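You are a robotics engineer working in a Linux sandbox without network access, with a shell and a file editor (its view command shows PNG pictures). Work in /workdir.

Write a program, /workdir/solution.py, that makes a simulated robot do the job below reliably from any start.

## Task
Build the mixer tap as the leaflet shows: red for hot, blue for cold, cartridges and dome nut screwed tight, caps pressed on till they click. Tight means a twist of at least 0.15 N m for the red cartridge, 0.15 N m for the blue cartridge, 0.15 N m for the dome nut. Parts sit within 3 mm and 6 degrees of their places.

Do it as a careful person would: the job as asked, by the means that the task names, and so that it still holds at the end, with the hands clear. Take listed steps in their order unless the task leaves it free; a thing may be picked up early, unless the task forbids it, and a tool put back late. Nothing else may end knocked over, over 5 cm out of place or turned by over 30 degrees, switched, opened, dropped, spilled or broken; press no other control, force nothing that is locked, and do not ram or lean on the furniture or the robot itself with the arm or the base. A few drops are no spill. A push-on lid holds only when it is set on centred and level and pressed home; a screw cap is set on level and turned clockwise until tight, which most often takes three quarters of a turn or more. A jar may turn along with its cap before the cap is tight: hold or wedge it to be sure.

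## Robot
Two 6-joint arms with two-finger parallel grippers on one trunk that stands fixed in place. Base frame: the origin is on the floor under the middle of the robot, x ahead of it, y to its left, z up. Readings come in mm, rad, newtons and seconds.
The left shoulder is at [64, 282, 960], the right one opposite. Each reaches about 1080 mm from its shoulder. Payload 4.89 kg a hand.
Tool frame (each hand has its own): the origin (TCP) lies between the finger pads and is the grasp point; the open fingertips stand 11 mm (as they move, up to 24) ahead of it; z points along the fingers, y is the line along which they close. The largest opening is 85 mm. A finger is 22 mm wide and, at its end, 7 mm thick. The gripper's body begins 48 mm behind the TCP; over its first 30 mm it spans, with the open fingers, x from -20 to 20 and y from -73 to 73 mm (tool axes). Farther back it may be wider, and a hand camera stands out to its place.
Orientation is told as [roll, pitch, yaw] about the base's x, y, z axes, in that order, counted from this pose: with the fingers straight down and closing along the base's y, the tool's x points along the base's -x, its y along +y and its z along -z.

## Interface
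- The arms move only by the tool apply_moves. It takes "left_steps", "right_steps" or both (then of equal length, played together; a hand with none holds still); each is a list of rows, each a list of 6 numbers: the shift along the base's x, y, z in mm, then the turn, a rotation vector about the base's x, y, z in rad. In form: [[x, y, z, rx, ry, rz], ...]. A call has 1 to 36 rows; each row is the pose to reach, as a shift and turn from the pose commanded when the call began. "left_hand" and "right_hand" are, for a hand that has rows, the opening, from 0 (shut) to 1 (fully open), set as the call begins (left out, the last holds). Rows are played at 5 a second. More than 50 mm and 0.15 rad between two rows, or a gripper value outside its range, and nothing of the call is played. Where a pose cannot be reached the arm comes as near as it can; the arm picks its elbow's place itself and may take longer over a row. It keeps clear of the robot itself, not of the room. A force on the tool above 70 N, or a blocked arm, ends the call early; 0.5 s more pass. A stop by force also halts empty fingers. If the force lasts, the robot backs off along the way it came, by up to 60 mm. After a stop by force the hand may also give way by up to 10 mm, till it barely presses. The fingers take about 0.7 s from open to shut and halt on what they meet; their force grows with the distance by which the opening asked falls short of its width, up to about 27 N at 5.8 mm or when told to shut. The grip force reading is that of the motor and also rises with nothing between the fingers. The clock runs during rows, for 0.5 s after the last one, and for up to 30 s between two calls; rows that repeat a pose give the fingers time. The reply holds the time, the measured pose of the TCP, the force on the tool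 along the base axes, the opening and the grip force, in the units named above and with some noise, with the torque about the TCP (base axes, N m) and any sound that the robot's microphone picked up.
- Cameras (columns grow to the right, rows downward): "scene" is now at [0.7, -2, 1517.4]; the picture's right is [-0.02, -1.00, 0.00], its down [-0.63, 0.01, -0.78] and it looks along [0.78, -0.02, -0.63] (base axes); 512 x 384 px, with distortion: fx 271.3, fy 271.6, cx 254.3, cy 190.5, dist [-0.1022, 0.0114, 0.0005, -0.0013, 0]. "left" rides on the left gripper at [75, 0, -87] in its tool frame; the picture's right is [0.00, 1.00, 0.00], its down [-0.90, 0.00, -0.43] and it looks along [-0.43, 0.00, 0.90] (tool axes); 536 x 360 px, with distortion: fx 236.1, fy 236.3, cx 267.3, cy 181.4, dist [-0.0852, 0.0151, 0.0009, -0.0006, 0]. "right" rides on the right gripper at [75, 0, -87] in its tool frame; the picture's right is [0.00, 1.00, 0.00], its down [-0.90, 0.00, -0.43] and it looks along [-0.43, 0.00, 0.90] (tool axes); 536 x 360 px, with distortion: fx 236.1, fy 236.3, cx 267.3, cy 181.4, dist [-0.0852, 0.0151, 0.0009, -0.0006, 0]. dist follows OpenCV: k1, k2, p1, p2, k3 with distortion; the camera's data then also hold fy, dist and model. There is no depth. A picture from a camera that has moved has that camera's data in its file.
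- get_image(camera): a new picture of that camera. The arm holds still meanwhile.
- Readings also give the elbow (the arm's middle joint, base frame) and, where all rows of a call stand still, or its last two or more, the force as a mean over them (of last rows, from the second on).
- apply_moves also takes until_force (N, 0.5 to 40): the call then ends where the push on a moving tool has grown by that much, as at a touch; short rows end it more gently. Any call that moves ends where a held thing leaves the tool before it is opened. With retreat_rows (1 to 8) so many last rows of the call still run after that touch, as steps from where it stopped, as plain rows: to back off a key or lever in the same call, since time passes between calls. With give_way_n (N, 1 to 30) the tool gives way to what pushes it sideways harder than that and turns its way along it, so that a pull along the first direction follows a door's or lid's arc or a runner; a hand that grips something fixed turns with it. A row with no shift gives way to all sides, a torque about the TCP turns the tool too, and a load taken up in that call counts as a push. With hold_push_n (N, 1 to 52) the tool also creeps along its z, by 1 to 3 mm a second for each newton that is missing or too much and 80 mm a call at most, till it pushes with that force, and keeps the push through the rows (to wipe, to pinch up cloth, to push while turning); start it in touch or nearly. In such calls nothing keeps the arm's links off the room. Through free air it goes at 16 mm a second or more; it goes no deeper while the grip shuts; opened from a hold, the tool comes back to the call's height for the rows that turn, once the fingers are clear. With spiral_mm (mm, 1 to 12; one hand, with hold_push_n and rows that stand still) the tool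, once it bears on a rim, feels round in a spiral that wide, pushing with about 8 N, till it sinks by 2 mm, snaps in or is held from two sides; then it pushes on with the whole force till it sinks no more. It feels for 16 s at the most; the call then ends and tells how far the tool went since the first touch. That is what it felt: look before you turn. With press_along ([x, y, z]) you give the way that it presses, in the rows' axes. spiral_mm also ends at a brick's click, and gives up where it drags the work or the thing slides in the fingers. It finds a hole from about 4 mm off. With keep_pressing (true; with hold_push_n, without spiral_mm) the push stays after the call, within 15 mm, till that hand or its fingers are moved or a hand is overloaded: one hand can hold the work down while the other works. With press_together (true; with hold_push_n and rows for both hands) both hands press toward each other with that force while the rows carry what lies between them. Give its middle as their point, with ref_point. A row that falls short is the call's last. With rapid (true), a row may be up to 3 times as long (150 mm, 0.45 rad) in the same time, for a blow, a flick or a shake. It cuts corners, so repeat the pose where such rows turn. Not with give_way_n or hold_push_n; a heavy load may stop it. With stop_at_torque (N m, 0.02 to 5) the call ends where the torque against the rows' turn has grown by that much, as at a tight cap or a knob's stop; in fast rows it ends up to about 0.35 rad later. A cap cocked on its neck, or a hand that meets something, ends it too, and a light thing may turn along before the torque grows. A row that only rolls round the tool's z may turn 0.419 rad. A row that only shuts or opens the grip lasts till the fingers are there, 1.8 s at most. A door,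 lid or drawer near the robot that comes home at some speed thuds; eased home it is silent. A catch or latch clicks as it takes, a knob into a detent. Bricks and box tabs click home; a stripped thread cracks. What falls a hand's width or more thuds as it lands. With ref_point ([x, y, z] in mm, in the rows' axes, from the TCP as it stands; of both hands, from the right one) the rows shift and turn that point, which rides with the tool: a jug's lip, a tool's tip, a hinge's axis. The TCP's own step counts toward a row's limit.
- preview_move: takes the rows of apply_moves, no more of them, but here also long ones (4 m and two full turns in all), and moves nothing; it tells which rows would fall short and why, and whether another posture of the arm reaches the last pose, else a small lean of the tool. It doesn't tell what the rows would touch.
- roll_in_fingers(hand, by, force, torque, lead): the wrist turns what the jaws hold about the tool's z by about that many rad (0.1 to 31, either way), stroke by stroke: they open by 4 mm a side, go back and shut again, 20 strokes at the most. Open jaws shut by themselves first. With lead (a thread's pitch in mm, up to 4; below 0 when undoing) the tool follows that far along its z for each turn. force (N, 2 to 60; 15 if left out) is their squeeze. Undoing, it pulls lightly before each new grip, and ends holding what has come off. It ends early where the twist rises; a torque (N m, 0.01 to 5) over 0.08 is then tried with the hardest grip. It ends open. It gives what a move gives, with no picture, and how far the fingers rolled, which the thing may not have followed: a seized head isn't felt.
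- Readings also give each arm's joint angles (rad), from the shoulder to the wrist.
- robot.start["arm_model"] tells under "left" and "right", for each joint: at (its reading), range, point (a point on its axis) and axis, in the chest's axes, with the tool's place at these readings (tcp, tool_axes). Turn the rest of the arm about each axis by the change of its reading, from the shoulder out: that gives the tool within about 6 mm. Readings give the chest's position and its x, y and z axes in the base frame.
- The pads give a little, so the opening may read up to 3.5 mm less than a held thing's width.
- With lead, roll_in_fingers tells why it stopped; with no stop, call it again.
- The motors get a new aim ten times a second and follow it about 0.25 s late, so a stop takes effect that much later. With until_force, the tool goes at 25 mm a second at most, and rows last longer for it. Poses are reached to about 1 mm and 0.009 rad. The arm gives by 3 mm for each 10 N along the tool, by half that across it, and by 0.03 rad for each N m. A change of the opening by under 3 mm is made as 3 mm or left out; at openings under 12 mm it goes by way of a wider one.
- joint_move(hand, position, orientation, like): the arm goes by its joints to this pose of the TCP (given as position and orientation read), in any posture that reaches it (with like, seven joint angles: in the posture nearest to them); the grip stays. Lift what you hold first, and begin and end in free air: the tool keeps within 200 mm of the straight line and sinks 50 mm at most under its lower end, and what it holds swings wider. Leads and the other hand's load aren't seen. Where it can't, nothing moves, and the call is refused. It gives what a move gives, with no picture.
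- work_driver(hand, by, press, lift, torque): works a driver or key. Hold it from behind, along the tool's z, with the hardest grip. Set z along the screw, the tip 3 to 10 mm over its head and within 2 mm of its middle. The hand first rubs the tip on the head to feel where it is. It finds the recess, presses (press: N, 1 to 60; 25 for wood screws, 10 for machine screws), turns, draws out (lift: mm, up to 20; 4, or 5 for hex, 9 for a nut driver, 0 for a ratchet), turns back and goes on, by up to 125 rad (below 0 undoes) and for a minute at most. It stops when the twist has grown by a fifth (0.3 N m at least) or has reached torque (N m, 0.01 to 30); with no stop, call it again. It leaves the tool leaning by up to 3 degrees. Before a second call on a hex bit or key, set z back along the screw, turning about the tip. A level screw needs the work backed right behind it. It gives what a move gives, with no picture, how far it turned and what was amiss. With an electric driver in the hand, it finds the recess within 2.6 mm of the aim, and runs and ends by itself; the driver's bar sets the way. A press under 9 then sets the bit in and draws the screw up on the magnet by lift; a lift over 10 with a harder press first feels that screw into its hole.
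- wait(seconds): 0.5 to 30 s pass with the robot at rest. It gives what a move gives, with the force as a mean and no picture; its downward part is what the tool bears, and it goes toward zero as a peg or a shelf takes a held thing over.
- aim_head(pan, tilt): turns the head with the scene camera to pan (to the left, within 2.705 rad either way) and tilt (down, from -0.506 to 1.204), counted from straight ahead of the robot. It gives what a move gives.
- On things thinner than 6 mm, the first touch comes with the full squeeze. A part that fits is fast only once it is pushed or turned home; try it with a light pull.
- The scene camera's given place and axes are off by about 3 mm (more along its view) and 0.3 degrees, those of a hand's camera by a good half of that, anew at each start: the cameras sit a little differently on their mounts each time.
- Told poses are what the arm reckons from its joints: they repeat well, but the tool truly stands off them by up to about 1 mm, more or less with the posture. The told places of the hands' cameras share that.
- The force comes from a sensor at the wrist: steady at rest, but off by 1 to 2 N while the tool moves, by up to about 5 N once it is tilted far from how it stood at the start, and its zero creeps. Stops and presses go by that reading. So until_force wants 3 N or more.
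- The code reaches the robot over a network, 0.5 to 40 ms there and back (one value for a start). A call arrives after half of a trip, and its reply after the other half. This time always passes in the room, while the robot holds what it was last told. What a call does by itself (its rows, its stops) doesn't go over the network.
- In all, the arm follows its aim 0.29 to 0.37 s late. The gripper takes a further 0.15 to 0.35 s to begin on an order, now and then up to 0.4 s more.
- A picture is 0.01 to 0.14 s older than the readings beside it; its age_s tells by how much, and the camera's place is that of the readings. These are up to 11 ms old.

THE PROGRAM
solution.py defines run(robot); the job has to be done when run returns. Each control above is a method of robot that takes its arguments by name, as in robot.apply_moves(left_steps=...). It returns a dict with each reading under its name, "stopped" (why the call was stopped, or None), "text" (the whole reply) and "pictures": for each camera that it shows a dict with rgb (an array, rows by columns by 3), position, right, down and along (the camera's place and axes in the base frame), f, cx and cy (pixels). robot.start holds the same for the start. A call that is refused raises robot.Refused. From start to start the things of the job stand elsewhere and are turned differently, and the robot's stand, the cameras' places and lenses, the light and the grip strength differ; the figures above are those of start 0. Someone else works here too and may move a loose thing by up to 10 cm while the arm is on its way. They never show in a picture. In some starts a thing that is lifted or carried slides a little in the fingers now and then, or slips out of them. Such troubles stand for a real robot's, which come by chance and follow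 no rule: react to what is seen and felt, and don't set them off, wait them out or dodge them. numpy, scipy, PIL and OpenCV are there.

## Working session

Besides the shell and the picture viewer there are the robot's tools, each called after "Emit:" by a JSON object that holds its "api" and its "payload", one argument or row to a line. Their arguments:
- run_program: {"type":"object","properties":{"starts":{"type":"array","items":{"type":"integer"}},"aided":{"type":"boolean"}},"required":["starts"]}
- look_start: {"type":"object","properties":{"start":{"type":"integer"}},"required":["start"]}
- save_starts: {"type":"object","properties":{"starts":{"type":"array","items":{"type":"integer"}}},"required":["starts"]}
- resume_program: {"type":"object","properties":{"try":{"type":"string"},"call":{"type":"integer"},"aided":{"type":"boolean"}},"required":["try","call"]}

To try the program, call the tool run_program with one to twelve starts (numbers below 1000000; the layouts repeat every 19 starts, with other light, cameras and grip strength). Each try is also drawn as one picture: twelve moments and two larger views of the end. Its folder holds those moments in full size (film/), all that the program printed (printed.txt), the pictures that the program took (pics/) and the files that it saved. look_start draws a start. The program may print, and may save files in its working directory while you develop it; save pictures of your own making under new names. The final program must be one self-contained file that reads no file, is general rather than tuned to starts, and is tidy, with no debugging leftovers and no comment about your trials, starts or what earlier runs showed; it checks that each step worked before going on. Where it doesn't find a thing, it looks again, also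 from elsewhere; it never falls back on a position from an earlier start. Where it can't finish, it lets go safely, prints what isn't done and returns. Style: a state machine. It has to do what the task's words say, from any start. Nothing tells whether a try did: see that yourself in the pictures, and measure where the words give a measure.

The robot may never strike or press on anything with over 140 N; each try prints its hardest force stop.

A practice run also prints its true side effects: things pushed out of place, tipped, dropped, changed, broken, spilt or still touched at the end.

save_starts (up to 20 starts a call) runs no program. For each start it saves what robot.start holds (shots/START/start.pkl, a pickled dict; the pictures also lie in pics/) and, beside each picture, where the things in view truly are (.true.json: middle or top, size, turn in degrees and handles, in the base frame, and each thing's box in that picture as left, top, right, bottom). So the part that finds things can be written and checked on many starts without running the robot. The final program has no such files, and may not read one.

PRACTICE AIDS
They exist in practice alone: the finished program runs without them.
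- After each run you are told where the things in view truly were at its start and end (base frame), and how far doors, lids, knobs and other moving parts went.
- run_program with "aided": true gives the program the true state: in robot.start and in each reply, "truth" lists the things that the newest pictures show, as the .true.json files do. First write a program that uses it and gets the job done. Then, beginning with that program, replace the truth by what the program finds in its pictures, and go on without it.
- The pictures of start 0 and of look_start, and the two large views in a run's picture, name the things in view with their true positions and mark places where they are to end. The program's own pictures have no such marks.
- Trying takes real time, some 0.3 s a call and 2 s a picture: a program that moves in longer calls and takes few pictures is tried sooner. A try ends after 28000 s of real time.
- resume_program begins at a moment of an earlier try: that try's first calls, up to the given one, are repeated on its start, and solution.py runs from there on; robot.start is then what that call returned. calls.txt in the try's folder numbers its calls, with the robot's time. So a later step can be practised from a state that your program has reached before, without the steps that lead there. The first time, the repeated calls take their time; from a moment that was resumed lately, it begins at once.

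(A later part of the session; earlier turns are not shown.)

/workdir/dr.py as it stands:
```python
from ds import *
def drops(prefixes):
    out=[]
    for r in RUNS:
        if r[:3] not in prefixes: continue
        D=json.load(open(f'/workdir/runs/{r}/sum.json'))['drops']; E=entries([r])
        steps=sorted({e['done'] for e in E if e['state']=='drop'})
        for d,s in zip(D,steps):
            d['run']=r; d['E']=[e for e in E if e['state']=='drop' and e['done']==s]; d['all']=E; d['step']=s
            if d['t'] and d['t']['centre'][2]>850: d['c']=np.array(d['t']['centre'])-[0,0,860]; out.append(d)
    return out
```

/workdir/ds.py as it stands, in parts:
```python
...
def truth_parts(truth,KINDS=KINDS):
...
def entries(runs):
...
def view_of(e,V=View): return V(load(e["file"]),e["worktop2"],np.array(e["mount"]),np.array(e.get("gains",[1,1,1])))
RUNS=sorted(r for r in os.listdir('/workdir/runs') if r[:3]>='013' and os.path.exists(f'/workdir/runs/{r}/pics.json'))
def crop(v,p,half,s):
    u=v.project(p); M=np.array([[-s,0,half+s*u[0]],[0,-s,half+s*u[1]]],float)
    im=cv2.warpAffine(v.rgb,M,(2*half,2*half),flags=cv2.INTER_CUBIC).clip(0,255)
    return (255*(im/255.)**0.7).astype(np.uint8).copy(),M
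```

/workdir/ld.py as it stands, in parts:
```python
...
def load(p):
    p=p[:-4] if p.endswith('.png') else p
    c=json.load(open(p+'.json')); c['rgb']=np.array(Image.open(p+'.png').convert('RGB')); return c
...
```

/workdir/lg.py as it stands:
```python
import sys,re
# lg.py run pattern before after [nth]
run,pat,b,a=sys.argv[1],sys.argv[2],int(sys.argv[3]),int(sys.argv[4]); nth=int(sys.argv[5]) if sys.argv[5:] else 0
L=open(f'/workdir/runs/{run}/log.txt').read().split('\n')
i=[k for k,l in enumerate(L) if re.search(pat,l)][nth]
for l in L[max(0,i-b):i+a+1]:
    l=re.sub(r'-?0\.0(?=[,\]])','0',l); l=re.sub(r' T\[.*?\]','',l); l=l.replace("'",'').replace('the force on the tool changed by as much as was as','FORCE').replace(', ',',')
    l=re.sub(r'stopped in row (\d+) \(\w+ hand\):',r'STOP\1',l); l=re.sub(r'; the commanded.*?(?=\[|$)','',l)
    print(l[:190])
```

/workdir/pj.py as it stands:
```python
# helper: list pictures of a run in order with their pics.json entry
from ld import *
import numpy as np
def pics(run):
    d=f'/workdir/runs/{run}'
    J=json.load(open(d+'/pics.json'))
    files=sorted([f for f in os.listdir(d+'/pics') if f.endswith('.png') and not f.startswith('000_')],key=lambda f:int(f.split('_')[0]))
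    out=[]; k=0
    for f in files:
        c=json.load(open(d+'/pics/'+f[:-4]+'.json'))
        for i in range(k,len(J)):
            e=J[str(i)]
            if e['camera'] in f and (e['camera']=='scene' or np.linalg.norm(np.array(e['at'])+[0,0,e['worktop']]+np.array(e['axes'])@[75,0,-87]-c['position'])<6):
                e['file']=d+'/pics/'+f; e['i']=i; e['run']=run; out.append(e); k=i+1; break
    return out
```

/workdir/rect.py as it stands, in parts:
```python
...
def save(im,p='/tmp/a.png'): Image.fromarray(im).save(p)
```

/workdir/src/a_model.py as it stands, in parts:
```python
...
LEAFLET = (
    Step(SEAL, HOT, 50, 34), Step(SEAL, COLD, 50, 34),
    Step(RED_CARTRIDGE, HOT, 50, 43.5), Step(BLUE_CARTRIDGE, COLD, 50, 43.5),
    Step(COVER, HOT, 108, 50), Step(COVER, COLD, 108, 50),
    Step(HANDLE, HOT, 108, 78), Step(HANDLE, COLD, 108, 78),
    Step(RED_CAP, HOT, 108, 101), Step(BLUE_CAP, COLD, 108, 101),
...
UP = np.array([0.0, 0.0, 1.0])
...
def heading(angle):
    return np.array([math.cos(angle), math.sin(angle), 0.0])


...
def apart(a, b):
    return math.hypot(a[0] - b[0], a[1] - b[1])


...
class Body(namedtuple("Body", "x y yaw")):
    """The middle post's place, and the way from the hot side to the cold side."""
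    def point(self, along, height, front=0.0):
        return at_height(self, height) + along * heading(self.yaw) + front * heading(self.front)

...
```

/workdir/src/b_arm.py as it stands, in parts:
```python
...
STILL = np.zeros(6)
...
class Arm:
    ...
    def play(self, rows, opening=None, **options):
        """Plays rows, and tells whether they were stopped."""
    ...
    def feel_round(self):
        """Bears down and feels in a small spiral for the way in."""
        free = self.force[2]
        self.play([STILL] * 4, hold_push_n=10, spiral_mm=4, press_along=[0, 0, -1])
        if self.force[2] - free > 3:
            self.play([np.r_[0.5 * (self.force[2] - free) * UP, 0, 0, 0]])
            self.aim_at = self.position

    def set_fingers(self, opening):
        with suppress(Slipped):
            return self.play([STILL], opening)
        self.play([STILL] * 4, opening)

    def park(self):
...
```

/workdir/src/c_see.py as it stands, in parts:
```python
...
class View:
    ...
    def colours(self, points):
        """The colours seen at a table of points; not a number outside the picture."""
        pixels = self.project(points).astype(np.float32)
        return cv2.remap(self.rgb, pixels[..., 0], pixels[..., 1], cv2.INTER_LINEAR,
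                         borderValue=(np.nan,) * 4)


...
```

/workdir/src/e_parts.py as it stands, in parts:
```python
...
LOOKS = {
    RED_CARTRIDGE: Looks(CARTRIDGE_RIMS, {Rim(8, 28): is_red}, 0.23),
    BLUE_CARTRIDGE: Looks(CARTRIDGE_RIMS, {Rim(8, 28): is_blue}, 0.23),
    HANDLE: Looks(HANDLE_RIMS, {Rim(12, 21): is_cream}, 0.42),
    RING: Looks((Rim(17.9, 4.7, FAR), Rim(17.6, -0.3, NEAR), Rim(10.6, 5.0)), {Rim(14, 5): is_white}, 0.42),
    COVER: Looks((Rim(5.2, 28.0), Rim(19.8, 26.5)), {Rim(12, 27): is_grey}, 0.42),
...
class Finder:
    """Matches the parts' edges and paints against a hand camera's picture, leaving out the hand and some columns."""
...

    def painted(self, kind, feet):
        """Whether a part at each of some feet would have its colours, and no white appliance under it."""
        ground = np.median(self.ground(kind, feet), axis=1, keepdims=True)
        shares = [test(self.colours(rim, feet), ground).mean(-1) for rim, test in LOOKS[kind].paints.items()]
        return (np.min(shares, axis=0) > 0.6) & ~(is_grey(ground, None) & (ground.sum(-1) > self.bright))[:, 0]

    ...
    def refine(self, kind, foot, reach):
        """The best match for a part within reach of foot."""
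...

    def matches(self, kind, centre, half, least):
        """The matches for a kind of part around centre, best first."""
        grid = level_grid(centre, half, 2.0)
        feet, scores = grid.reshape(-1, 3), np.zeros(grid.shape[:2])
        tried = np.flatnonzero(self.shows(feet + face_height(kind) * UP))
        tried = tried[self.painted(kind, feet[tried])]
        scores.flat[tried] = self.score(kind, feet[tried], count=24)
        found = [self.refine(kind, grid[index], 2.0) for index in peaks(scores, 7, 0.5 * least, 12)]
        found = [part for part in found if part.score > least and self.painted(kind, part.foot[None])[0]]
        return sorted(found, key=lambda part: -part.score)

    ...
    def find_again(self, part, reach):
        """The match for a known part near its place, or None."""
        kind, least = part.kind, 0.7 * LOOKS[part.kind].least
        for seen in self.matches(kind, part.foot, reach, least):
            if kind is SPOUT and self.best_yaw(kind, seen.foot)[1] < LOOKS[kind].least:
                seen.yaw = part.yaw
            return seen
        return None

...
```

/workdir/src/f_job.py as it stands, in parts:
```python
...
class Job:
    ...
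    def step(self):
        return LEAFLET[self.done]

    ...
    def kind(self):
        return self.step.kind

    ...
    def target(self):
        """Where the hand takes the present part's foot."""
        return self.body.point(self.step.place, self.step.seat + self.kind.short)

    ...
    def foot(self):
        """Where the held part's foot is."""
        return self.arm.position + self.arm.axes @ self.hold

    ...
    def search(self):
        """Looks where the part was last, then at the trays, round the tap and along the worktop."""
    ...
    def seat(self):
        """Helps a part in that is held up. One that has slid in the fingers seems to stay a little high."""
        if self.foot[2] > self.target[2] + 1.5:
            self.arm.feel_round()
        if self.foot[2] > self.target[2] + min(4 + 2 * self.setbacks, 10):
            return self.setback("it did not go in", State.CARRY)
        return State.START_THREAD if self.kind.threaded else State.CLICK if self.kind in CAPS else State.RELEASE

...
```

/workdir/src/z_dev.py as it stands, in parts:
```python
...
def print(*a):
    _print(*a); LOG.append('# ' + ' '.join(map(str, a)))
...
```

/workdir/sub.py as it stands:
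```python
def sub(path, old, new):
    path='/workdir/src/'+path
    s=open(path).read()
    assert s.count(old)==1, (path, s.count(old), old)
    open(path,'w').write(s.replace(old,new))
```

```bash
cd /workdir; cp -r src src_v3; python lg.py 022_start21 "Step 14, dome nut: it is not there" 14 75 | grep -v '^\[' | cut -c1-170 | grep -E "pic|#|==|foot|STOP|left the" | head -90
```

```text
439 t1045.1 r 22r [0,0,-20.2,0,0,0] {until_force: 4} > [680.5,-109.4,976.5] [0.002,-0.002,1.223] F[0.3,-0.8,1.5] w25.7 STOP13 FORCEked; the 
== advance 12 glide ring
== choose 13 dome nut
== sight 13 dome nut
442 pic #85 dome nut [672.0,-383.0,875.0] yaw 179.0 tilt 0 rel [-111.7 -249.1  154.6]
== approach 13 dome nut
444 pic #86 dome nut [672.0,-383.0,875.0] yaw 179.0 tilt 0 rel [  1.6  -1.7 154. ]
447 pic #87 dome nut [672.0,-383.0,875.0] yaw 179.0 tilt 0 rel [-0.6 -4.  45.8]
# Step 14,dome nut: it is not there on a closer look
== search 13 dome nut
450 pic #88 dome nut [672.0,-383.0,875.0] yaw 179.0 tilt 0 rel [ 32.1  -2.3 184.9]
== choose 13 dome nut
== sight 13 dome nut
452 pic #89 dome nut [672.0,-383.0,875.0] yaw 179.0 tilt 0 rel [  -7.5 -273.8  153.6]
== approach 13 dome nut
454 pic #90 dome nut [672.0,-383.0,875.0] yaw 179.0 tilt 0 rel [ 64.5  14.7 154.4]
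# Step 14,dome nut: it is not where it was
== search 13 dome nut
456 pic #91 dome nut [672.0,-383.0,875.0] yaw 179.0 tilt 0 rel [ 92.3  24.4 185.5]
== choose 13 dome nut
== sight 13 dome nut
458 pic #92 dome nut [672.0,-383.0,875.0] yaw 179.0 tilt 0 rel [  -6.3 -274.2  153.9]
== approach 13 dome nut
460 pic #93 dome nut [672.0,-383.0,875.0] yaw 179.0 tilt 0 rel [  1.2  -1.  153.8]
463 pic #94 dome nut [672.0,-383.0,875.0] yaw 179.0 tilt 0 rel [-0.6 -3.8 45.9]
   right yaw -0.17 tilt 0 foot [ 672.4 -381.3    4. ] 0.42
== grip 13 dome nut
== carry 13 dome nut
468 t1101.4 r 8r [0.1,0.2,126.0,0,0,0]  > [672.1,-381.1,1029.0] [-0.003,-0.003,-0.173] F[-0.2,-0.5,-0.6] w0.0 STOP8 the held thing left the tool
# Step 14,dome nut: it slipped out of the fingers
== dropped 13 dome nut
== search 13 dome nut
471 pic #95 dome nut [680,-415.0,875.0] yaw -177.0 tilt 180 rel [ 23.8 -33.6 184.8]
== choose 13 dome nut
== sight 13 dome nut
473 pic #96 dome nut [680,-415.0,875.0] yaw -177.0 tilt 180 rel [ -16.9 -304.8  153.9]
== approach 13 dome nut
475 pic #97 dome nut [680,-415.0,875.0] yaw -177.0 tilt 180 rel [ 51.6 -15.7 153.8]
478 pic #98 dome nut [680,-415.0,875.0] yaw -177.0 tilt 180 rel [ 51.5 -17.5  46.4]
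# Step 14,dome nut: it is not there on a closer look
== search 13 dome nut
481 pic #99 dome nut [680,-415.0,875.0] yaw -177.0 tilt 180 rel [ 84.   -7.5 185.4]
483 pic #100 dome nut [680,-415.0,875.0] yaw -177.0 tilt 180 rel [ 39.2 -92.9 185.1]
486 pic #101 dome nut [680,-415.0,875.0] yaw -177.0 tilt 180 rel [-148.4 -588.4  184.9]
489 pic #102 dome nut [680,-415.0,875.0] yaw -177.0 tilt 180 rel [ 182.1 -303.9  186. ]
492 pic #103 dome nut [680,-415.0,875.0] yaw -177.0 tilt 180 rel [-195.1 -434.9  184. ]
494 pic #104 dome nut [680,-415.0,875.0] yaw -177.0 tilt 180 rel [-136.2 -619.   183.1]
496 pic #105 dome nut [680,-415.0,875.0] yaw -177.0 tilt 180 rel [  15.8 -789.6  187.8]
499 pic #106 dome nut [680,-415.0,875.0] yaw -177.0 tilt 180 rel [  75.9 -184.8  185.5]
```

```bash
cd /workdir; python lg.py 022_start21 "did not go in" 16 26; echo; python lg.py 022_start20 "it slipped" 12 6; echo;  python lg.py 022_start32 "met something" 12 2
```

```text
   right yaw 0.52 tilt 0 foot [638.9 122.    4. ] 0.63
== grip 4 chrome cover
206 t516.0 r 9r [0,0.2,-29.0,0,0,0] {until_force: 6} > [638.7,121.9,894.0] [-0.003,-0.002,0.524] F[-0.1,-0.6,0] w60.7  
207 t518.2 r 1r [0,0,0,0,0,0] {right_hand: 0.0} > [638.5,121.9,894.2] [-0.002,0.002,0.524] F[0,-0.6,-0.1] w43.2  
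208 t520.6 r 5r [0,0,11.9,0,0,0] {until_force: 8} > [638.5,122.0,906.5] [-0.002,0.002,0.524] F[-0.2,-0.4,2.2] w40.9  
== carry 4 chrome cover
209 t522.7 r 7r [-0.4,0,111.0,0,0,0]  > [638.4,121.9,1016.8] [-0.002,0.002,0.524] F[-0.1,-0.6,-0.9] w40.9  
210 t524.9 r 7r [115.9,-225.3,0,0,0,-0.3]  > [754.1,-103.2,1016.5] [0.004,0.003,0.178] F[-0.1,-0.1,-0.7] w40.9  
211 pic #39 chrome cover [753.0,-104.0,988.0] yaw 161.0 tilt 0 rel [ 1.1 -0.7 28.5]
== lower 4 chrome cover
212 t532.6 r 35r [0,0,-52.3,0,0,0] {until_force: 5} > [754.7,-103.4,964.4] [0.004,0.003,0.178] F[0.1,-0.7,-0.4] w40.9  
213 t535.5 r 22r [0,0,-31.0,0,0,0] {until_force: 5} > [754.8,-103.4,952.5] [0.004,0.002,0.178] F[-0.1,-1.0,1.0] w40.9 STOP12 FORCEked; the 
== seat 4 chrome cover
   [ 0.3  0.  12.3]
214 t552.8 r 4r [0,0,0,0,0,0] {hold_push_n: 10,spiral_mm: 4} > [754.3,-103.6,953.1] [0.009,0.021,0.12] F[4.6,-3.0,8.3] w40.9  [the right tool went since the first touch: [-0.4,-0.3,0.7]]
215 t553.7 r 1r [0,0,3.6,0,0,0]  > [754.3,-103.6,953.1] [0.009,0.023,0.12] F[5.8,-2.2,0.2] w40.3  
# Step 5,chrome cover: it did not go in
== carry 4 chrome cover
216 t555.4 r 5r [0,0,63.5,0,0,0]  > [752.0,-102.8,1017.1] [0,0.033,0.12] F[0.3,-0.5,-1.1] w39.6  
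217 t556.5 r 2r [2.4,-0.5,-0.5,0,0,0.1]  > [754.7,-103.8,1015.9] [0.004,-0.006,0.174] F[-0.2,-0.4,-0.6] w39.6  
218 t558.0 r 4r [-80.1,-39.8,0.3,0,0,-0.4]  > [674.1,-143.2,1016.6] [-0.005,0.002,-0.223] F[0.3,-0.2,-0.6] w39.6  
219 pic #40 chrome cover [672.0,-143.0,985.0] yaw 140.0 tilt 6 rel [ 2.  -0.1 31.6]
== lower 4 chrome cover
220 t559.6 r 4r [80,39.8,0,0,0,0.4]  > [754.1,-103.6,1016.3] [-0.002,0.006,0.176] F[-0.2,-0.5,-0.6] w39.6  
221 t567.3 r 35r [0,0,-52.3,0,0,0] {until_force: 5} > [754.5,-103.6,964.0] [-0.002,0.006,0.176] F[-0.2,-0.6,-0.5] w39.6  
222 t569.5 r 22r [0,0,-31.0,0,0,0] {until_force: 5} > [754.4,-103.7,956.0] [-0.002,0.006,0.176] F[-0.1,-0.7,1.1] w39.6 STOP8 FORCEked; the  
== seat 4 chrome cover
   [-0.1 -0.3 15.8]
223 t583.5 r 4r [0,0,0,0,0,0] {hold_push_n: 10,spiral_mm: 4} > [757.9,-103.4,962.4] [-0.002,0.009,0.126] F[0.8,-3.1,0.3] w8.9 STOP4 the held thing left the tool[the right tool went since the
# Step 5,chrome cover: it slipped out of the fingers
== dropped 4 chrome cover
224 t585.2 r 1r [0,0,0,0,0,0] {right_hand: 0.71} > [757.7,-103.1,962.3] [0,0.009,0.126] F[-0.2,0,-0.2] w60.4  
== check 4 chrome cover
225 t586.7 r 4r [-0.2,0.3,54.2,0,0,0]  > [757.7,-102.2,1016.3] [0,0.009,0.126] F[-0.5,-0.7,-0.7] w60.4  
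226 t588.0 r 3r [-63.0,18.8,0.3,0,0,0]  > [695.0,-83.6,1017.1] [0,0.009,0.126] F[0.2,-0.5,-0.7] w60.4  
227 pic #41 chrome cover [754.0,-104.0,924.0] yaw 169.0 tilt 0 rel [-56.8 -27.7  92.6]
228 t590.0 r 3r [59.7,-20.2,-0.3,0,0,0] {right_hand: 0.18} > [754.8,-103.6,1016.0] [0.005,-0.004,0.173] F[-0.9,-0.5,0] w15.2  
229 t592.8 r 10r [-0.1,0,-44.2,0,0,0] {until_force: 5} > [754.4,-103.9,972.2] [-0.004,0,0.171] F[-0.1,-0.1,0.3] w15.2  
230 t596.2 r 22r [0,0,-20.2,0,0,0] {until_force: 4} > [754.4,-103.7,962.2] [-0.004,0,0.171] F[0.1,-0.6,0.9] w15.2 STOP14 FORCEked; the 
231 t597.7 r 4r [0,0,54.4,0,0,0]  > [754.4,-103.8,1016.5] [0.005,-0.002,0.171] F[0,-0.1,-0.3] w15.2  
   gauge 0.0
== advance 4 chrome cover
== choose 5 chrome cover

== approach 0 rubber seal
41 t90.8 l 8r [-125.3,-246.5,0.1,0,0,-0.3] {left_hand: 0.41} > [672.8,-194.5,1013.2] [0.004,0,-0.697] F[-1.2,0.6,-0.2] w34.9  
42 pic #14 rubber seal [675.0,-195.0,868.0] yaw 180.0 tilt 0 rel [ -2.    0.4 145.2]
43 t93.9 l 2r [0.9,1.0,0,0,0,0]  > [673.8,-193.1,1013.2] [0.004,0,-0.697] F[-0.7,0.5,0.6] w34.9  
44 t99.2 l 23r [1.2,-1.0,-105.1,0,0,0] {until_force: 6} > [674.6,-194.3,908.1] [0.004,0.002,-0.697] F[-1.1,0.6,0.7] w34.9  
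45 pic #15 rubber seal [675.0,-195.0,868.0] yaw 180.0 tilt 0 rel [-0.8 -0.4 40.1]
46 t100.4 l 2r [0.2,-0.6,-2.9,0,0,0]  > [675.6,-194.4,905.0] [0.004,0,-0.697] F[-1.3,0.1,1.6] w34.9  
   left yaw -0.70 tilt 0 foot [ 675.  -194.7    4. ] 0.50
== grip 0 rubber seal
47 t102.0 l 5r [-0.1,-0.1,-14.6,0,0,0] {until_force: 6} > [675.2,-194.3,890.8] [-0.004,-0.004,-0.705] F[-0.9,0.5,0.5] w34.9  
48 t104.7 l 1r [0,0,0,0,0,0] {left_hand: 0.19} > [675.0,-194.2,890.5] [-0.003,-0.005,-0.703] F[-0.8,0.6,0.9] w18.0 STOP1 the held thing left the tool
49 t106.7 l 4r [0,0,0,0,0,0] {left_hand: 0.19} > [675.0,-194.2,890.5] [-0.003,-0.005,-0.703] F[-1.0,0.6,0.8] w17.6 STOP4 the held thing left the tool
# Step 1,rubber seal: it slipped out of the fingers
== recover 0 rubber seal
50 t107.9 l 1r [0,0,0,0,0,0] {left_hand: 0.41} > [675.0,-194.2,890.5] [-0.003,-0.005,-0.703] F[-1.0,0.5,0.8] w35.3  
== locate 0 rubber seal
51 t112.5 l 20r [-225.0,614.2,229.6,0,0,0.7]  > [449.7,419.9,1119.8] [0.004,0,-0.005] F[-0.4,0.3,0.1] w35.3  
52 t113.6 r 1r [] {pan: 0,tilt: 0.7} > [449.9,-419.3,1119.6] [0.003,-0.002,0.002] F[0,0.5,-0.7] w0.0  
53 pic #16 rubber seal [675.0,-195.0,868.0] yaw 175.0 tilt 0 rel [-228.4 -614.8  249.3]

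303 pic #60 tap handle [852.0,44.0,949.0] yaw 175.0 tilt 0 rel [  9.2 147.7  67.1]
== approach 7 tap handle
304 t712.6 r 8r [-30.6,240.4,0.2,0,0,0.9] {right_hand: 0.73} > [806.8,137.3,1017.4] [0,-0.249,0.857] F[-0.1,-1.2,0.3] w61.6  
305 pic #61 tap handle [822.0,147.0,875.0] yaw 180.0 tilt 0 rel [ 18.3  -5.1 142.3]
306 t719.2 r 20r [3.7,-7.1,-0.1,0.3,0.8,-2.4]  > [811.0,129.7,1017.5] [0.002,0.384,-1.608] F[-0.5,-2.2,0.8] w61.6  
307 t724.0 r 21r [10.8,4.7,-95.9,0,0,0] {until_force: 6} > [821.2,134.8,921.8] [0.002,0.384,-1.608] F[-0.3,-1.8,0.8] w61.6  
308 pic #62 tap handle [822.0,147.0,875.0] yaw 180.0 tilt 0 rel [-6.2  0.2 48. ]
309 t725.2 r 2r [0.2,-0.2,-2.5,0,0,0]  > [821.2,134.8,919.0] [0.002,0.384,-1.608] F[-0.3,-2.2,1.2] w61.6  
   right yaw 4.68 tilt -22 foot [821.6 144.5   4. ] 0.52
== grip 7 tap handle
310 t727.2 r 8r [0,-0.1,-26.5,0,0,0] {until_force: 6} > [821.0,134.7,899.7] [0.004,0.381,-1.609] F[-1.9,-1.3,1.5] w61.6 STOP7 FORCEked; the  
311 t729.5 r 8r [-10.9,-4.6,117.5,0,0,0]  > [810.3,129.4,1017.8] [0.002,0.384,-1.608] F[-0.5,-1.9,0.9] w61.6  
# Step 8,tap handle: the fingers met something on the way down
== choose 7 tap handle
312 t733.6 r 17r [-360.3,-549.4,102.9,-0.3,-0.3,1.6]  > [449.8,-419.2,1120.7] [-0.005,-0.003,0] F[-0.1,-0.6,0.5] w61.6  
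```

```bash
cd /workdir; cat > t_close.py <<'E'
from ds import *
import re,sys
exec(src('e'))
from PIL import Image
tiles=[]
for r in [r for r in RUNS if r[:3] in sys.argv[1:]]:
    L=open(f'runs/{r}/log.txt').read().split('\n')
    E={e['i']:e for e in entries([r])}
    for k,l in enumerate(L):
        if 'closer look' in l or 'not where it was' in l:
            m=re.search(r'pic #(\d+)',L[k-1]); e=E[int(m.group(1))]; kind=LEAFLET[e['done']].kind
            T=[p for p in truth_parts(e['truth']) if p.kind is kind]
            tcp=np.array(e['at']); v=view_of(e)
            if not T: print(r,l,'no truth'); continue
            t=min(T,key=lambda p:apart(p.foot,tcp))
            B=[x for x in e['loose'] if x[0]==kind.name]; b=min(B,key=lambda x:apart(x[1],tcp))
            F=Finder(v,e['w']); f=F.refine(kind,t.foot,2)
            ground=np.median(F.ground(kind,f.foot[None]),axis=1,keepdims=True)
            sh=[float(test(F.colours(rim,f.foot[None]),ground).mean()) for rim,test in LOOKS[kind].paints.items()]
            print(r,e['i'],l[2:60],'| tilt',t.tilt,'believed-true',(np.array(b[1])-t.foot).round(1),'score',round(f.score,2),'paint',np.round(sh,2))
            tiles.append(crop(v,t.foot+10*UP,100,2.5 if 'closer' in l else 5)[0])
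while len(tiles)%6: tiles.append(tiles[0]*0)
Image.fromarray(np.vstack([np.hstack(tiles[i:i+6]) for i in range(0,len(tiles),6)])).save('pics/t.png')
E
python t_close.py 022
```

```text
022_start20 79 Step 12, swivel spout: it is not there on a closer look | tilt 0 believed-true [-0.3 -1.2  0. ] score 0.47 paint [0.58]
022_start21 87 Step 14, dome nut: it is not there on a closer look | tilt 0 believed-true [-0.2  3.6  0. ] score 0.41 paint [0.58 0.92]
022_start21 90 Step 14, dome nut: it is not where it was | tilt 0 believed-true [ 61.6 -25.3   0. ] score 0.3 paint [1.   0.83]
022_start21 98 Step 14, dome nut: it is not there on a closer look | tilt 180 believed-true [53.5  8.3  0. ] score 0.15 paint [0.83 0.33]
022_start21 108 Step 14, dome nut: it is not where it was | tilt 180 believed-true [ 4.2 -7.3  0. ] score 0.29 paint [0.75 0.5 ]
022_start21 111 Step 14, dome nut: it is not where it was | tilt 180 believed-true [6.4 1.1 0. ] score 0.17 paint [0.83 0.83]
022_start21 115 Step 14, dome nut: it is not there on a closer look | tilt 180 believed-true [53.2  8.1  0. ] score 0.15 paint [0.83 0.25]
022_start21 119 Step 14, dome nut: it is not there on a closer look | tilt 180 believed-true [ 11.  -42.1   0. ] score 0.21 paint [0.42 0.92]
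022_start21 122 Step 14, dome nut: it is not where it was | tilt 180 believed-true [ -5.3 165.2   0. ] score 0.0 paint [0. 1.]
022_start24 84 Step 14, dome nut: it is not there on a closer look | tilt 0 believed-true [0.7 0.4 0. ] score 0.42 paint [0.58 1.  ]
022_start24 88 Step 14, dome nut: it is not there on a closer look | tilt 0 believed-true [ 1.  -0.1  0. ] score 0.41 paint [0.58 1.  ]
022_start28 38 Step 5, chrome cover: it is not there on a closer look | tilt 0 believed-true [ 26.  -37.2   0. ] score 0.19 paint [1.]
022_start32 15 Step 1, rubber seal: it is not there on a closer look | tilt 0 believed-true [-0.1  0.8  0. ] score 0.49 paint [0.67]
022_start32 19 Step 1, rubber seal: it is not there on a closer look | tilt 0 believed-true [ 2.3 28.5  0. ] score 0.38 paint [0.92]
```

View /workdir/pics/t.png

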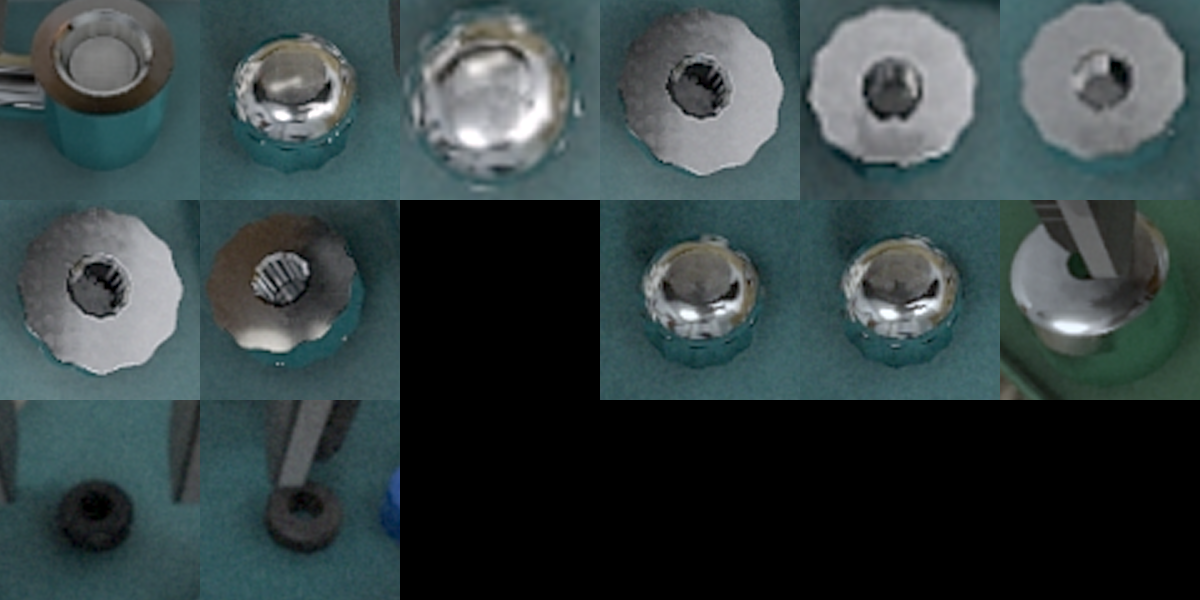

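```bash
cd /workdir; python - <<'E'
from sub import sub
sub('src/e_parts.py','''    def painted(self, kind, feet):''','''    def painted(self, kind, feet, share):''')
sub('src/e_parts.py','''(np.min(shares, axis=0) > 0.6)''','''(np.min(shares, axis=0) > share)''')
sub('src/e_parts.py','''    def matches(self, kind, centre, half, least):''','''    def matches(self, kind, centre, half, least, share=0.6):''')
sub('src/e_parts.py','''self.painted(kind, feet[tried])]''','''self.painted(kind, feet[tried], share)]''')
sub('src/e_parts.py','''self.painted(kind, part.foot[None])[0]]''','''self.painted(kind, part.foot[None], share)[0]]''')
sub('src/e_parts.py','''self.matches(kind, part.foot, reach, least):''','''self.matches(kind, part.foot, reach, least, 0.3):''')
sub('src/b_arm.py','''        with suppress(Slipped):
            return self.play([STILL], opening)
        self.play([STILL] * 4, opening)
''','''        """Opens or shuts the fingers. A soft part may be reported as lost while they close on it."""
        for rows in (1, 4, 4):
            with suppress(Slipped):
                return self.play([STILL] * rows, opening)
''')
sub('src/f_job.py','''        if self.foot[2] > self.target[2] + 1.5:
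            self.arm.feel_round()
        if self.foot[2] > self.target[2] + min(4 + 2 * self.setbacks, 10):''','''        if self.foot[2] > self.target[2] + 1.5:
            self.arm.feel_round()
        if self.foot[2] > self.target[2] + max(min(4 + 2 * self.setbacks, 10), 0.4 * (self.step.mouth - self.target[2])):''')
E
python - <<'E'
from dr import *
from collections import Counter
D=drops(['017','021'])
print(len(D))
for d in D:
    t=d['t']
    if t['tilt']>4 or t['foot_top_z'][0]>875:
        e=d['E'][0]; b=Body(*e['body']); c=d['c']; r=c-b.point(0,0)
        print(d['run'],d['step'],d['name'],'tilt',t['tilt'],'z',np.array(t['foot_top_z'])-860,'c',c,'fell',round(apart(c,d['at'])),'body',round(r@heading(b.yaw)),round(r@heading(b.front)),len(d['E']))
print(sorted(round(apart(d['c'],d['at'])) for d in D))
for r in RUNS:
    if r[:3] in('017','021'):
        for d in json.load(open(f'/workdir/runs/{r}/sum.json'))['drops']:
            if not d['t'] or d['t']['centre'][2]<850: print(r,d['name'],d['at'],d['t'] and d['t']['centre'])
print(D[0]['t'])
E
```

```text
159
017_start0 2 red cartridge tilt 33 z [-2. 74.] c [825. 131.  36.] fell 25 body 29 -178 3
017_start0 5 chrome cover tilt 87 z [-2. 54.] c [872.  84.  26.] fell 93 body 78 -134 3
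017_start0 8 red handle cap tilt 0 z [50. 63.] c [708. -57.  56.] fell 24 body -79 15 3
017_start0 11 swivel spout tilt 90 z [ 3. 39.] c [ 793. -221.   21.] fell 81 body 13 175 3
017_start0 13 dome nut tilt 1 z [17. 39.] c [ 788. -121.   28.] fell 6 body 4 75 3
017_start13 0 rubber seal tilt 50 z [-2. 20.] c [730.  24.   9.] fell 94 body -48 121 3
017_start13 1 rubber seal tilt 154 z [ 2. 21.] c [ 775. -168.   11.] fell 25 body 142 65 3
017_start13 2 red cartridge tilt 0 z [ 47. 113.] c [851.  45.  80.] fell 19 body -75 1 3
017_start13 4 chrome cover tilt 103 z [-4. 55.] c [856. 123.  25.] fell 55 body -153 0 3
017_start13 8 red handle cap tilt 0 z [17. 30.] c [ 777. -189.   23.] fell 18 body 162 62 3
017_start13 11 swivel spout tilt 65 z [-23. 100.] c [784. -27.  38.] fell 91 body 0 64 3
017_start13 13 dome nut tilt 142 z [-1. 40.] c [ 790. -141.   19.] fell 78 body 114 51 3
017_start2 0 rubber seal tilt 90 z [10. 33.] c [ 720. -133.   21.] fell 46 body -39 -25 3
017_start2 1 rubber seal tilt 90 z [32. 55.] c [ 604. -115.   43.] fell 14 body 75 2 3
017_start2 8 red handle cap tilt 180 z [ 4. 17.] c [ 691. -284.   10.] fell 29 body 2 -173 3
017_start2 10 glide ring tilt 159 z [ 2. 24.] c [ 678. -206.   13.] fell 12 body 9 -94 3
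017_start2 11 swivel spout tilt 82 z [ 1. 73.] c [ 704. -150.   37.] fell 78 body -22 -41 3
017_start2 13 dome nut tilt 25 z [ 4. 38.] c [ 587. -266.   21.] fell 164 body 104 -147 3
017_start3 3 blue cartridge tilt 101 z [-11.  39.] c [743. 317.  14.] fell 46 body -241 41 3
017_start3 4 chrome cover tilt 33 z [-3. 50.] c [753. 200.  23.] fell 16 body -124 35 3
017_start3 6 tap handle tilt 158 z [ 1. 42.] c [807. 204.  22.] fell 37 body -126 -19 3
017_start3 7 tap handle tilt 180 z [50. 72.] c [785.  20.  61.] fell 78 body 57 9 3
017_start3 8 red handle cap tilt 90 z [-2. 21.] c [712. -39.   9.] fell 61 body 114 84 3
017_start3 11 swivel spout tilt 20 z [-12. 111.] c [ 790. -203.   49.] fell 72 body 280 11 3
017_start3 12 glide ring tilt 0 z [17. 22.] c [ 743. -104.   19.] fell 24 body 180 55 3
017_start7 1 rubber seal tilt 9 z [ 3. 15.] c [ 641. -318.    9.] fell 16 body -18 147 3
017_start7 4 chrome cover tilt 0 z [50. 78.] c [ 583. -161.   64.] fell 16 body -70 -12 3
017_start7 11 swivel spout tilt 60 z [-23.  69.] c [ 639. -328.   23.] fell 55 body -20 157 3
017_start7 13 dome nut tilt 62 z [ 1. 48.] c [ 635. -291.   24.] fell 86 body -23 120 3
017_start8 4 chrome cover tilt 144 z [-3. 54.] c [626. 306.  25.] fell 3 body -41 -266 3
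017_start8 5 chrome cover tilt 180 z [ 0. 28.] c [707. 126.  14.] fell 56 body 46 -89 3
017_start8 6 tap handle tilt 48 z [-7. 56.] c [692. 163.  24.] fell 14 body 30 -126 3
017_start8 13 dome nut tilt 161 z [-1. 35.] c [ 630. -196.   17.] fell 41 body -20 235 3
021_start30 2 red cartridge tilt 0 z [ 50. 115.] c [697.  74.  83.] fell 17 body -86 -5 6
021_start30 3 blue cartridge tilt 101 z [-3. 48.] c [603.  31.  22.] fell 120 body -53 93 6
021_start30 7 tap handle tilt 0 z [26. 48.] c [723. 155.  37.] fell 33 body -164 -39 6
021_start30 9 blue handle cap tilt 106 z [ 0. 29.] c [ 629. -201.   14.] fell 37 body 180 91 6
021_start31 0 rubber seal tilt 180 z [12. 20.] c [711. -80.  16.] fell 43 body 14 44 6
021_start31 2 red cartridge tilt 99 z [-9. 39.] c [763. 188.  15.] fell 41 body -256 7 6
021_start31 3 blue cartridge tilt 101 z [ 3. 41.] c [675. -27.  22.] fell 67 body -37 83 6
021_start31 4 chrome cover tilt 0 z [50. 78.] c [756.  12.  64.] fell 40 body -80 4 3
021_start31 6 tap handle tilt 180 z [ 4. 26.] c [707. 131.  15.] fell 71 body -196 60 6
021_start31 7 tap handle tilt 180 z [ 0. 22.] c [ 821. -116.   11.] fell 135 body 44 -68 6
021_start31 10 glide ring tilt 170 z [32. 44.] c [ 751. -104.   38.] fell 4 body 36 2 6
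021_start31 12 glide ring tilt 18 z [39. 59.] c [ 741. -113.   49.] fell 20 body 45 12 6
021_start32 1 rubber seal tilt 180 z [ 4. 12.] c [ 749. -175.    8.] fell 60 body 149 89 6
021_start32 2 red cartridge tilt 31 z [ 0. 72.] c [842.  78.  36.] fell 60 body -109 12 6
021_start32 3 blue cartridge tilt 101 z [ 3. 41.] c [765. -45.  22.] fell 55 body 18 81 6
021_start32 4 chrome cover tilt 92 z [ 0. 51.] c [788. 195.  25.] fell 138 body -223 73 6
021_start32 6 tap handle tilt 151 z [-7. 44.] c [890. 135.  18.] fell 62 body -169 -33 6
021_start32 9 blue handle cap tilt 0 z [17. 30.] c [ 793. -195.   23.] fell 74 body 166 44 6
021_start32 10 glide ring tilt 32 z [-3. 25.] c [ 815. -140.   11.] fell 19 body 110 26 6
021_start32 13 dome nut tilt 43 z [ 4. 42.] c [ 820. -144.   23.] fell 51 body 114 20 6
021_start33 9 blue handle cap tilt 90 z [-2. 21.] c [768. -79.   9.] fell 47 body 113 61 6
021_start33 10 glide ring tilt 23 z [31. 54.] c [827.   1.  42.] fell 22 body 31 5 6
021_start33 12 glide ring tilt 28 z [ 9. 36.] c [780. -24.  22.] fell 42 body 58 51 6
021_start33 13 dome nut tilt 23 z [ 2. 38.] c [ 810. -145.   20.] fell 47 body 178 17 6
021_start34 0 rubber seal tilt 90 z [-2. 21.] c [ 768. -124.    9.] fell 26 body -42 -45 6
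021_start34 1 rubber seal tilt 180 z [0. 8.] c [ 649. -121.    4.] fell 12 body 77 -52 6
021_start34 2 red cartridge tilt 101 z [-11.  39.] c [804. 208.  14.] fell 42 body -50 289 6
021_start34 3 blue cartridge tilt 82 z [-7. 40.] c [674.  39.  16.] fell 97 body 65 110 6
021_start34 4 chrome cover tilt 24 z [-1. 44.] c [710.  94.  22.] fell 37 body 34 167 6
021_start34 7 tap handle tilt 32 z [-7. 45.] c [759.  97.  19.] fell 19 body -14 175 6
021_start34 8 red handle cap tilt 90 z [-1. 20.] c [ 763. -155.   10.] fell 13 body -40 -76 6
021_start34 10 glide ring tilt 21 z [ 3. 22.] c [ 731. -190.   12.] fell 25 body -11 -114 6
021_start34 12 glide ring tilt 17 z [ 3. 20.] c [ 732. -195.   11.] fell 78 body -12 -119 6
021_start34 13 dome nut tilt 0 z [16. 38.] c [ 730. -296.   27.] fell 26 body -19 -220 3
021_start35 0 rubber seal tilt 0 z [33. 41.] c [811. -23.  37.] fell 18 body -39 11 3
021_start35 1 rubber seal tilt 90 z [ 8. 35.] c [ 786. -154.   21.] fell 71 body 93 29 6
021_start35 2 red cartridge tilt 0 z [26. 91.] c [827. 116.  59.] fell 53 body -179 2 6
021_start35 4 chrome cover tilt 153 z [-2. 50.] c [785.  79.  24.] fell 46 body -140 42 6
021_start35 6 tap handle tilt 158 z [ 0. 43.] c [833.  62.  22.] fell 44 body -125 -7 6
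021_start35 8 red handle cap tilt 90 z [-3. 22.] c [ 780. -226.   10.] fell 42 body 165 31 6
021_start35 10 glide ring tilt 143 z [-2. 27.] c [ 778. -226.   12.] fell 31 body 165 33 6
021_start35 13 dome nut tilt 180 z [ 0. 22.] c [ 792. -217.   11.] fell 37 body 155 20 6
021_start36 0 rubber seal tilt 90 z [30. 57.] c [793. -52.  43.] fell 46 body -75 -1 6
021_start36 1 rubber seal tilt 129 z [-3. 21.] c [ 773. -247.    9.] fell 23 body 121 -1 6
021_start36 2 red cartridge tilt 41 z [-7. 67.] c [786.  -8.  30.] fell 49 body -118 11 6
021_start36 3 blue cartridge tilt 101 z [-3. 47.] c [709. -98.  22.] fell 43 body -21 78 6
021_start36 4 chrome cover tilt 125 z [-8. 58.] c [718.   4.  25.] fell 61 body -123 80 6
021_start36 6 tap handle tilt 164 z [ 1. 38.] c [790. 165.  20.] fell 31 body -291 25 6
021_start36 7 tap handle tilt 22 z [-3. 37.] c [661. -91.  17.] fell 132 body -23 127 6
021_start36 8 red handle cap tilt 180 z [ 0. 13.] c [ 714. -234.    6.] fell 31 body 114 59 6
021_start36 10 glide ring tilt 144 z [ 3. 29.] c [ 752. -291.   16.] fell 15 body 167 16 6
021_start36 13 dome nut tilt 27 z [ 2. 41.] c [ 758. -265.   21.] fell 15 body 140 12 6
021_start37 2 red cartridge tilt 31 z [-6. 70.] c [848. 112.  32.] fell 19 body -130 6 6
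021_start37 5 chrome cover tilt 12 z [11. 50.] c [803.  14.  30.] fell 4 body -30 46 6
021_start37 7 tap handle tilt 90 z [ 5. 65.] c [806.  52.  35.] fell 56 body -68 45 6
021_start37 8 red handle cap tilt 180 z [ 0. 13.] c [ 784. -130.    6.] fell 37 body 114 57 6
021_start37 10 glide ring tilt 148 z [-3. 26.] c [ 797. -136.   11.] fell 21 body 120 44 6
021_start37 12 glide ring tilt 180 z [12. 17.] c [754. -88.  14.] fell 62 body 74 89 6
021_start37 13 dome nut tilt 14 z [ 3. 34.] c [ 809. -195.   19.] fell 16 body 178 29 6
[1, 1, 1, 1, 1, 1, 1, 1, 1, 1, 1, 1, 1, 2, 2, 2, 2, 2, 2, 2, 3, 3, 3, 4, 4, 5, 6, 6, 6, 8, 8, 11, 11, 12, 12, 12, 12, 13, 14, 14, 14, 15, 15, 16, 16, 16, 16, 17, 18, 18, 18, 18, 19, 19, 19, 19, 19, 19, 19, 20, 20, 20, 20, 21, 21, 21, 21, 22, 22, 22, 23, 23, 23, 24, 24, 25, 25, 25, 25, 26, 26, 26, 27, 27, 29, 30, 31, 31, 31, 33, 33, 35, 35, 36, 37, 37, 37, 37, 37, 40, 40, 41, 41, 41, 42, 42, 42, 43, 43, 44, 46, 46, 46, 46, 47, 47, 47, 49, 50, 51, 53, 55, 55, 55, 56, 56, 60, 60, 61, 61, 62, 62, 62, 63, 63, 65, 65, 67, 71, 71, 72, 74, 74, 78, 78, 78, 78, 81, 86, 91, 93, 94, 97, 120, 132, 135, 138, 164, 171]
017_start8 red cartridge [644.0, 142.0, 122.0] [608.0, -48.0, 10.0]
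021_start30 dome nut [695.0, -79.0, 136.0] [239.0, 72.0, 16.0]
021_start33 rubber seal [795.0, -92.0, 129.0] None
021_start33 red cartridge [835.0, 178.0, 123.0] None
021_start33 blue cartridge [756.0, 247.0, 122.0] None
021_start33 chrome cover [759.0, 195.0, 126.0] None
021_start33 chrome cover [816.0, 26.0, 125.0] None
021_start33 tap handle [835.0, 211.0, 129.0] None
021_start33 red handle cap [774.0, -120.0, 127.0] None
{'name': 'rubber seal', 'centre': [720.0, -163.0, 864.0], 'size': [19.0, 19.0, 8.0], 'yaw': -174.0, 'tilt': 0, 'foot_top_z': [860.0, 868.0]}Traceback (most recent call last):
  File "<stdin>", line 2, in <module>
  File "/workdir/sub.py", line 3, in sub
    s=open(path).read()
      ~~~~^^^^^^
FileNotFoundError: [Errno 2] No such file or directory: '/workdir/src/src/e_parts.py'
```

```bash
cd /workdir; python - <<'E'
from sub import sub
sub('e_parts.py','''    def painted(self, kind, feet):''','''    def painted(self, kind, feet, share):''')
sub('e_parts.py','''(np.min(shares, axis=0) > 0.6)''','''(np.min(shares, axis=0) > share)''')
sub('e_parts.py','''    def matches(self, kind, centre, half, least):''','''    def matches(self, kind, centre, half, least, share=0.6):''')
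sub('e_parts.py','''self.painted(kind, feet[tried])]''','''self.painted(kind, feet[tried], share)]''')
sub('e_parts.py','''self.painted(kind, part.foot[None])[0]]''','''self.painted(kind, part.foot[None], share)[0]]''')
sub('e_parts.py','''self.matches(kind, part.foot, reach, least):''','''self.matches(kind, part.foot, reach, least, 0.3):''')
sub('b_arm.py','''        with suppress(Slipped):
            return self.play([STILL], opening)
        self.play([STILL] * 4, opening)
''','''        """Opens or shuts the fingers. A soft part may be reported as lost while they close on it."""
        for rows in (1, 4, 4):
            with suppress(Slipped):
                return self.play([STILL] * rows, opening)
''')
sub('f_job.py','''        if self.foot[2] > self.target[2] + 1.5:
            self.arm.feel_round()
        if self.foot[2] > self.target[2] + min(4 + 2 * self.setbacks, 10):''','''        if self.foot[2] > self.target[2] + 1.5:
            self.arm.feel_round()
        if self.foot[2] > self.target[2] + max(min(4 + 2 * self.setbacks, 10), 0.4 * (self.step.mouth - self.target[2])):''')
E
cat > t_drops.py <<'E'
from dr import *
from PIL import Image
import sys
D=[d for d in drops(['021']) if len(d['E'])==6 and d['t']['tilt']>4 and sys.argv[1] in d['name']]
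rows=[]
for d in D[:12]:
    t=[crop(view_of(e),d['c'],75,2.0 if sys.argv[1] in('cartridge','cover','handle') else 2.8)[0] for e in d['E'][3:]]
    cv2.putText(t[0],f"{d['run'][-2:]}/{d['step']} t{d['t']['tilt']}",(2,12),0,.45,(255,255,0),1)
    rows.append(np.hstack(t))
while len(rows)%3: rows.append(rows[0]*0)
Image.fromarray(np.vstack([np.hstack(rows[i:i+3]) for i in range(0,len(rows),3)])).save(f'pics/t_{sys.argv[1].replace(" ","")}.png')
E
for k in cartridge cover "tap handle" nut ring seal cap; do python t_drops.py "$k"; done
python - <<'E'
from PIL import Image
import numpy as np
Image.fromarray(np.vstack([np.array(Image.open(f'/workdir/pics/t_{k}.png')) for k in('cartridge','cover','taphandle')])).save('/workdir/pics/t.png')
Image.fromarray(np.vstack([np.array(Image.open(f'/workdir/pics/t_{k}.png')) for k in('nut','ring','seal','cap')])).save('/workdir/pics/t2.png')
E
```

```text
(no output)
```

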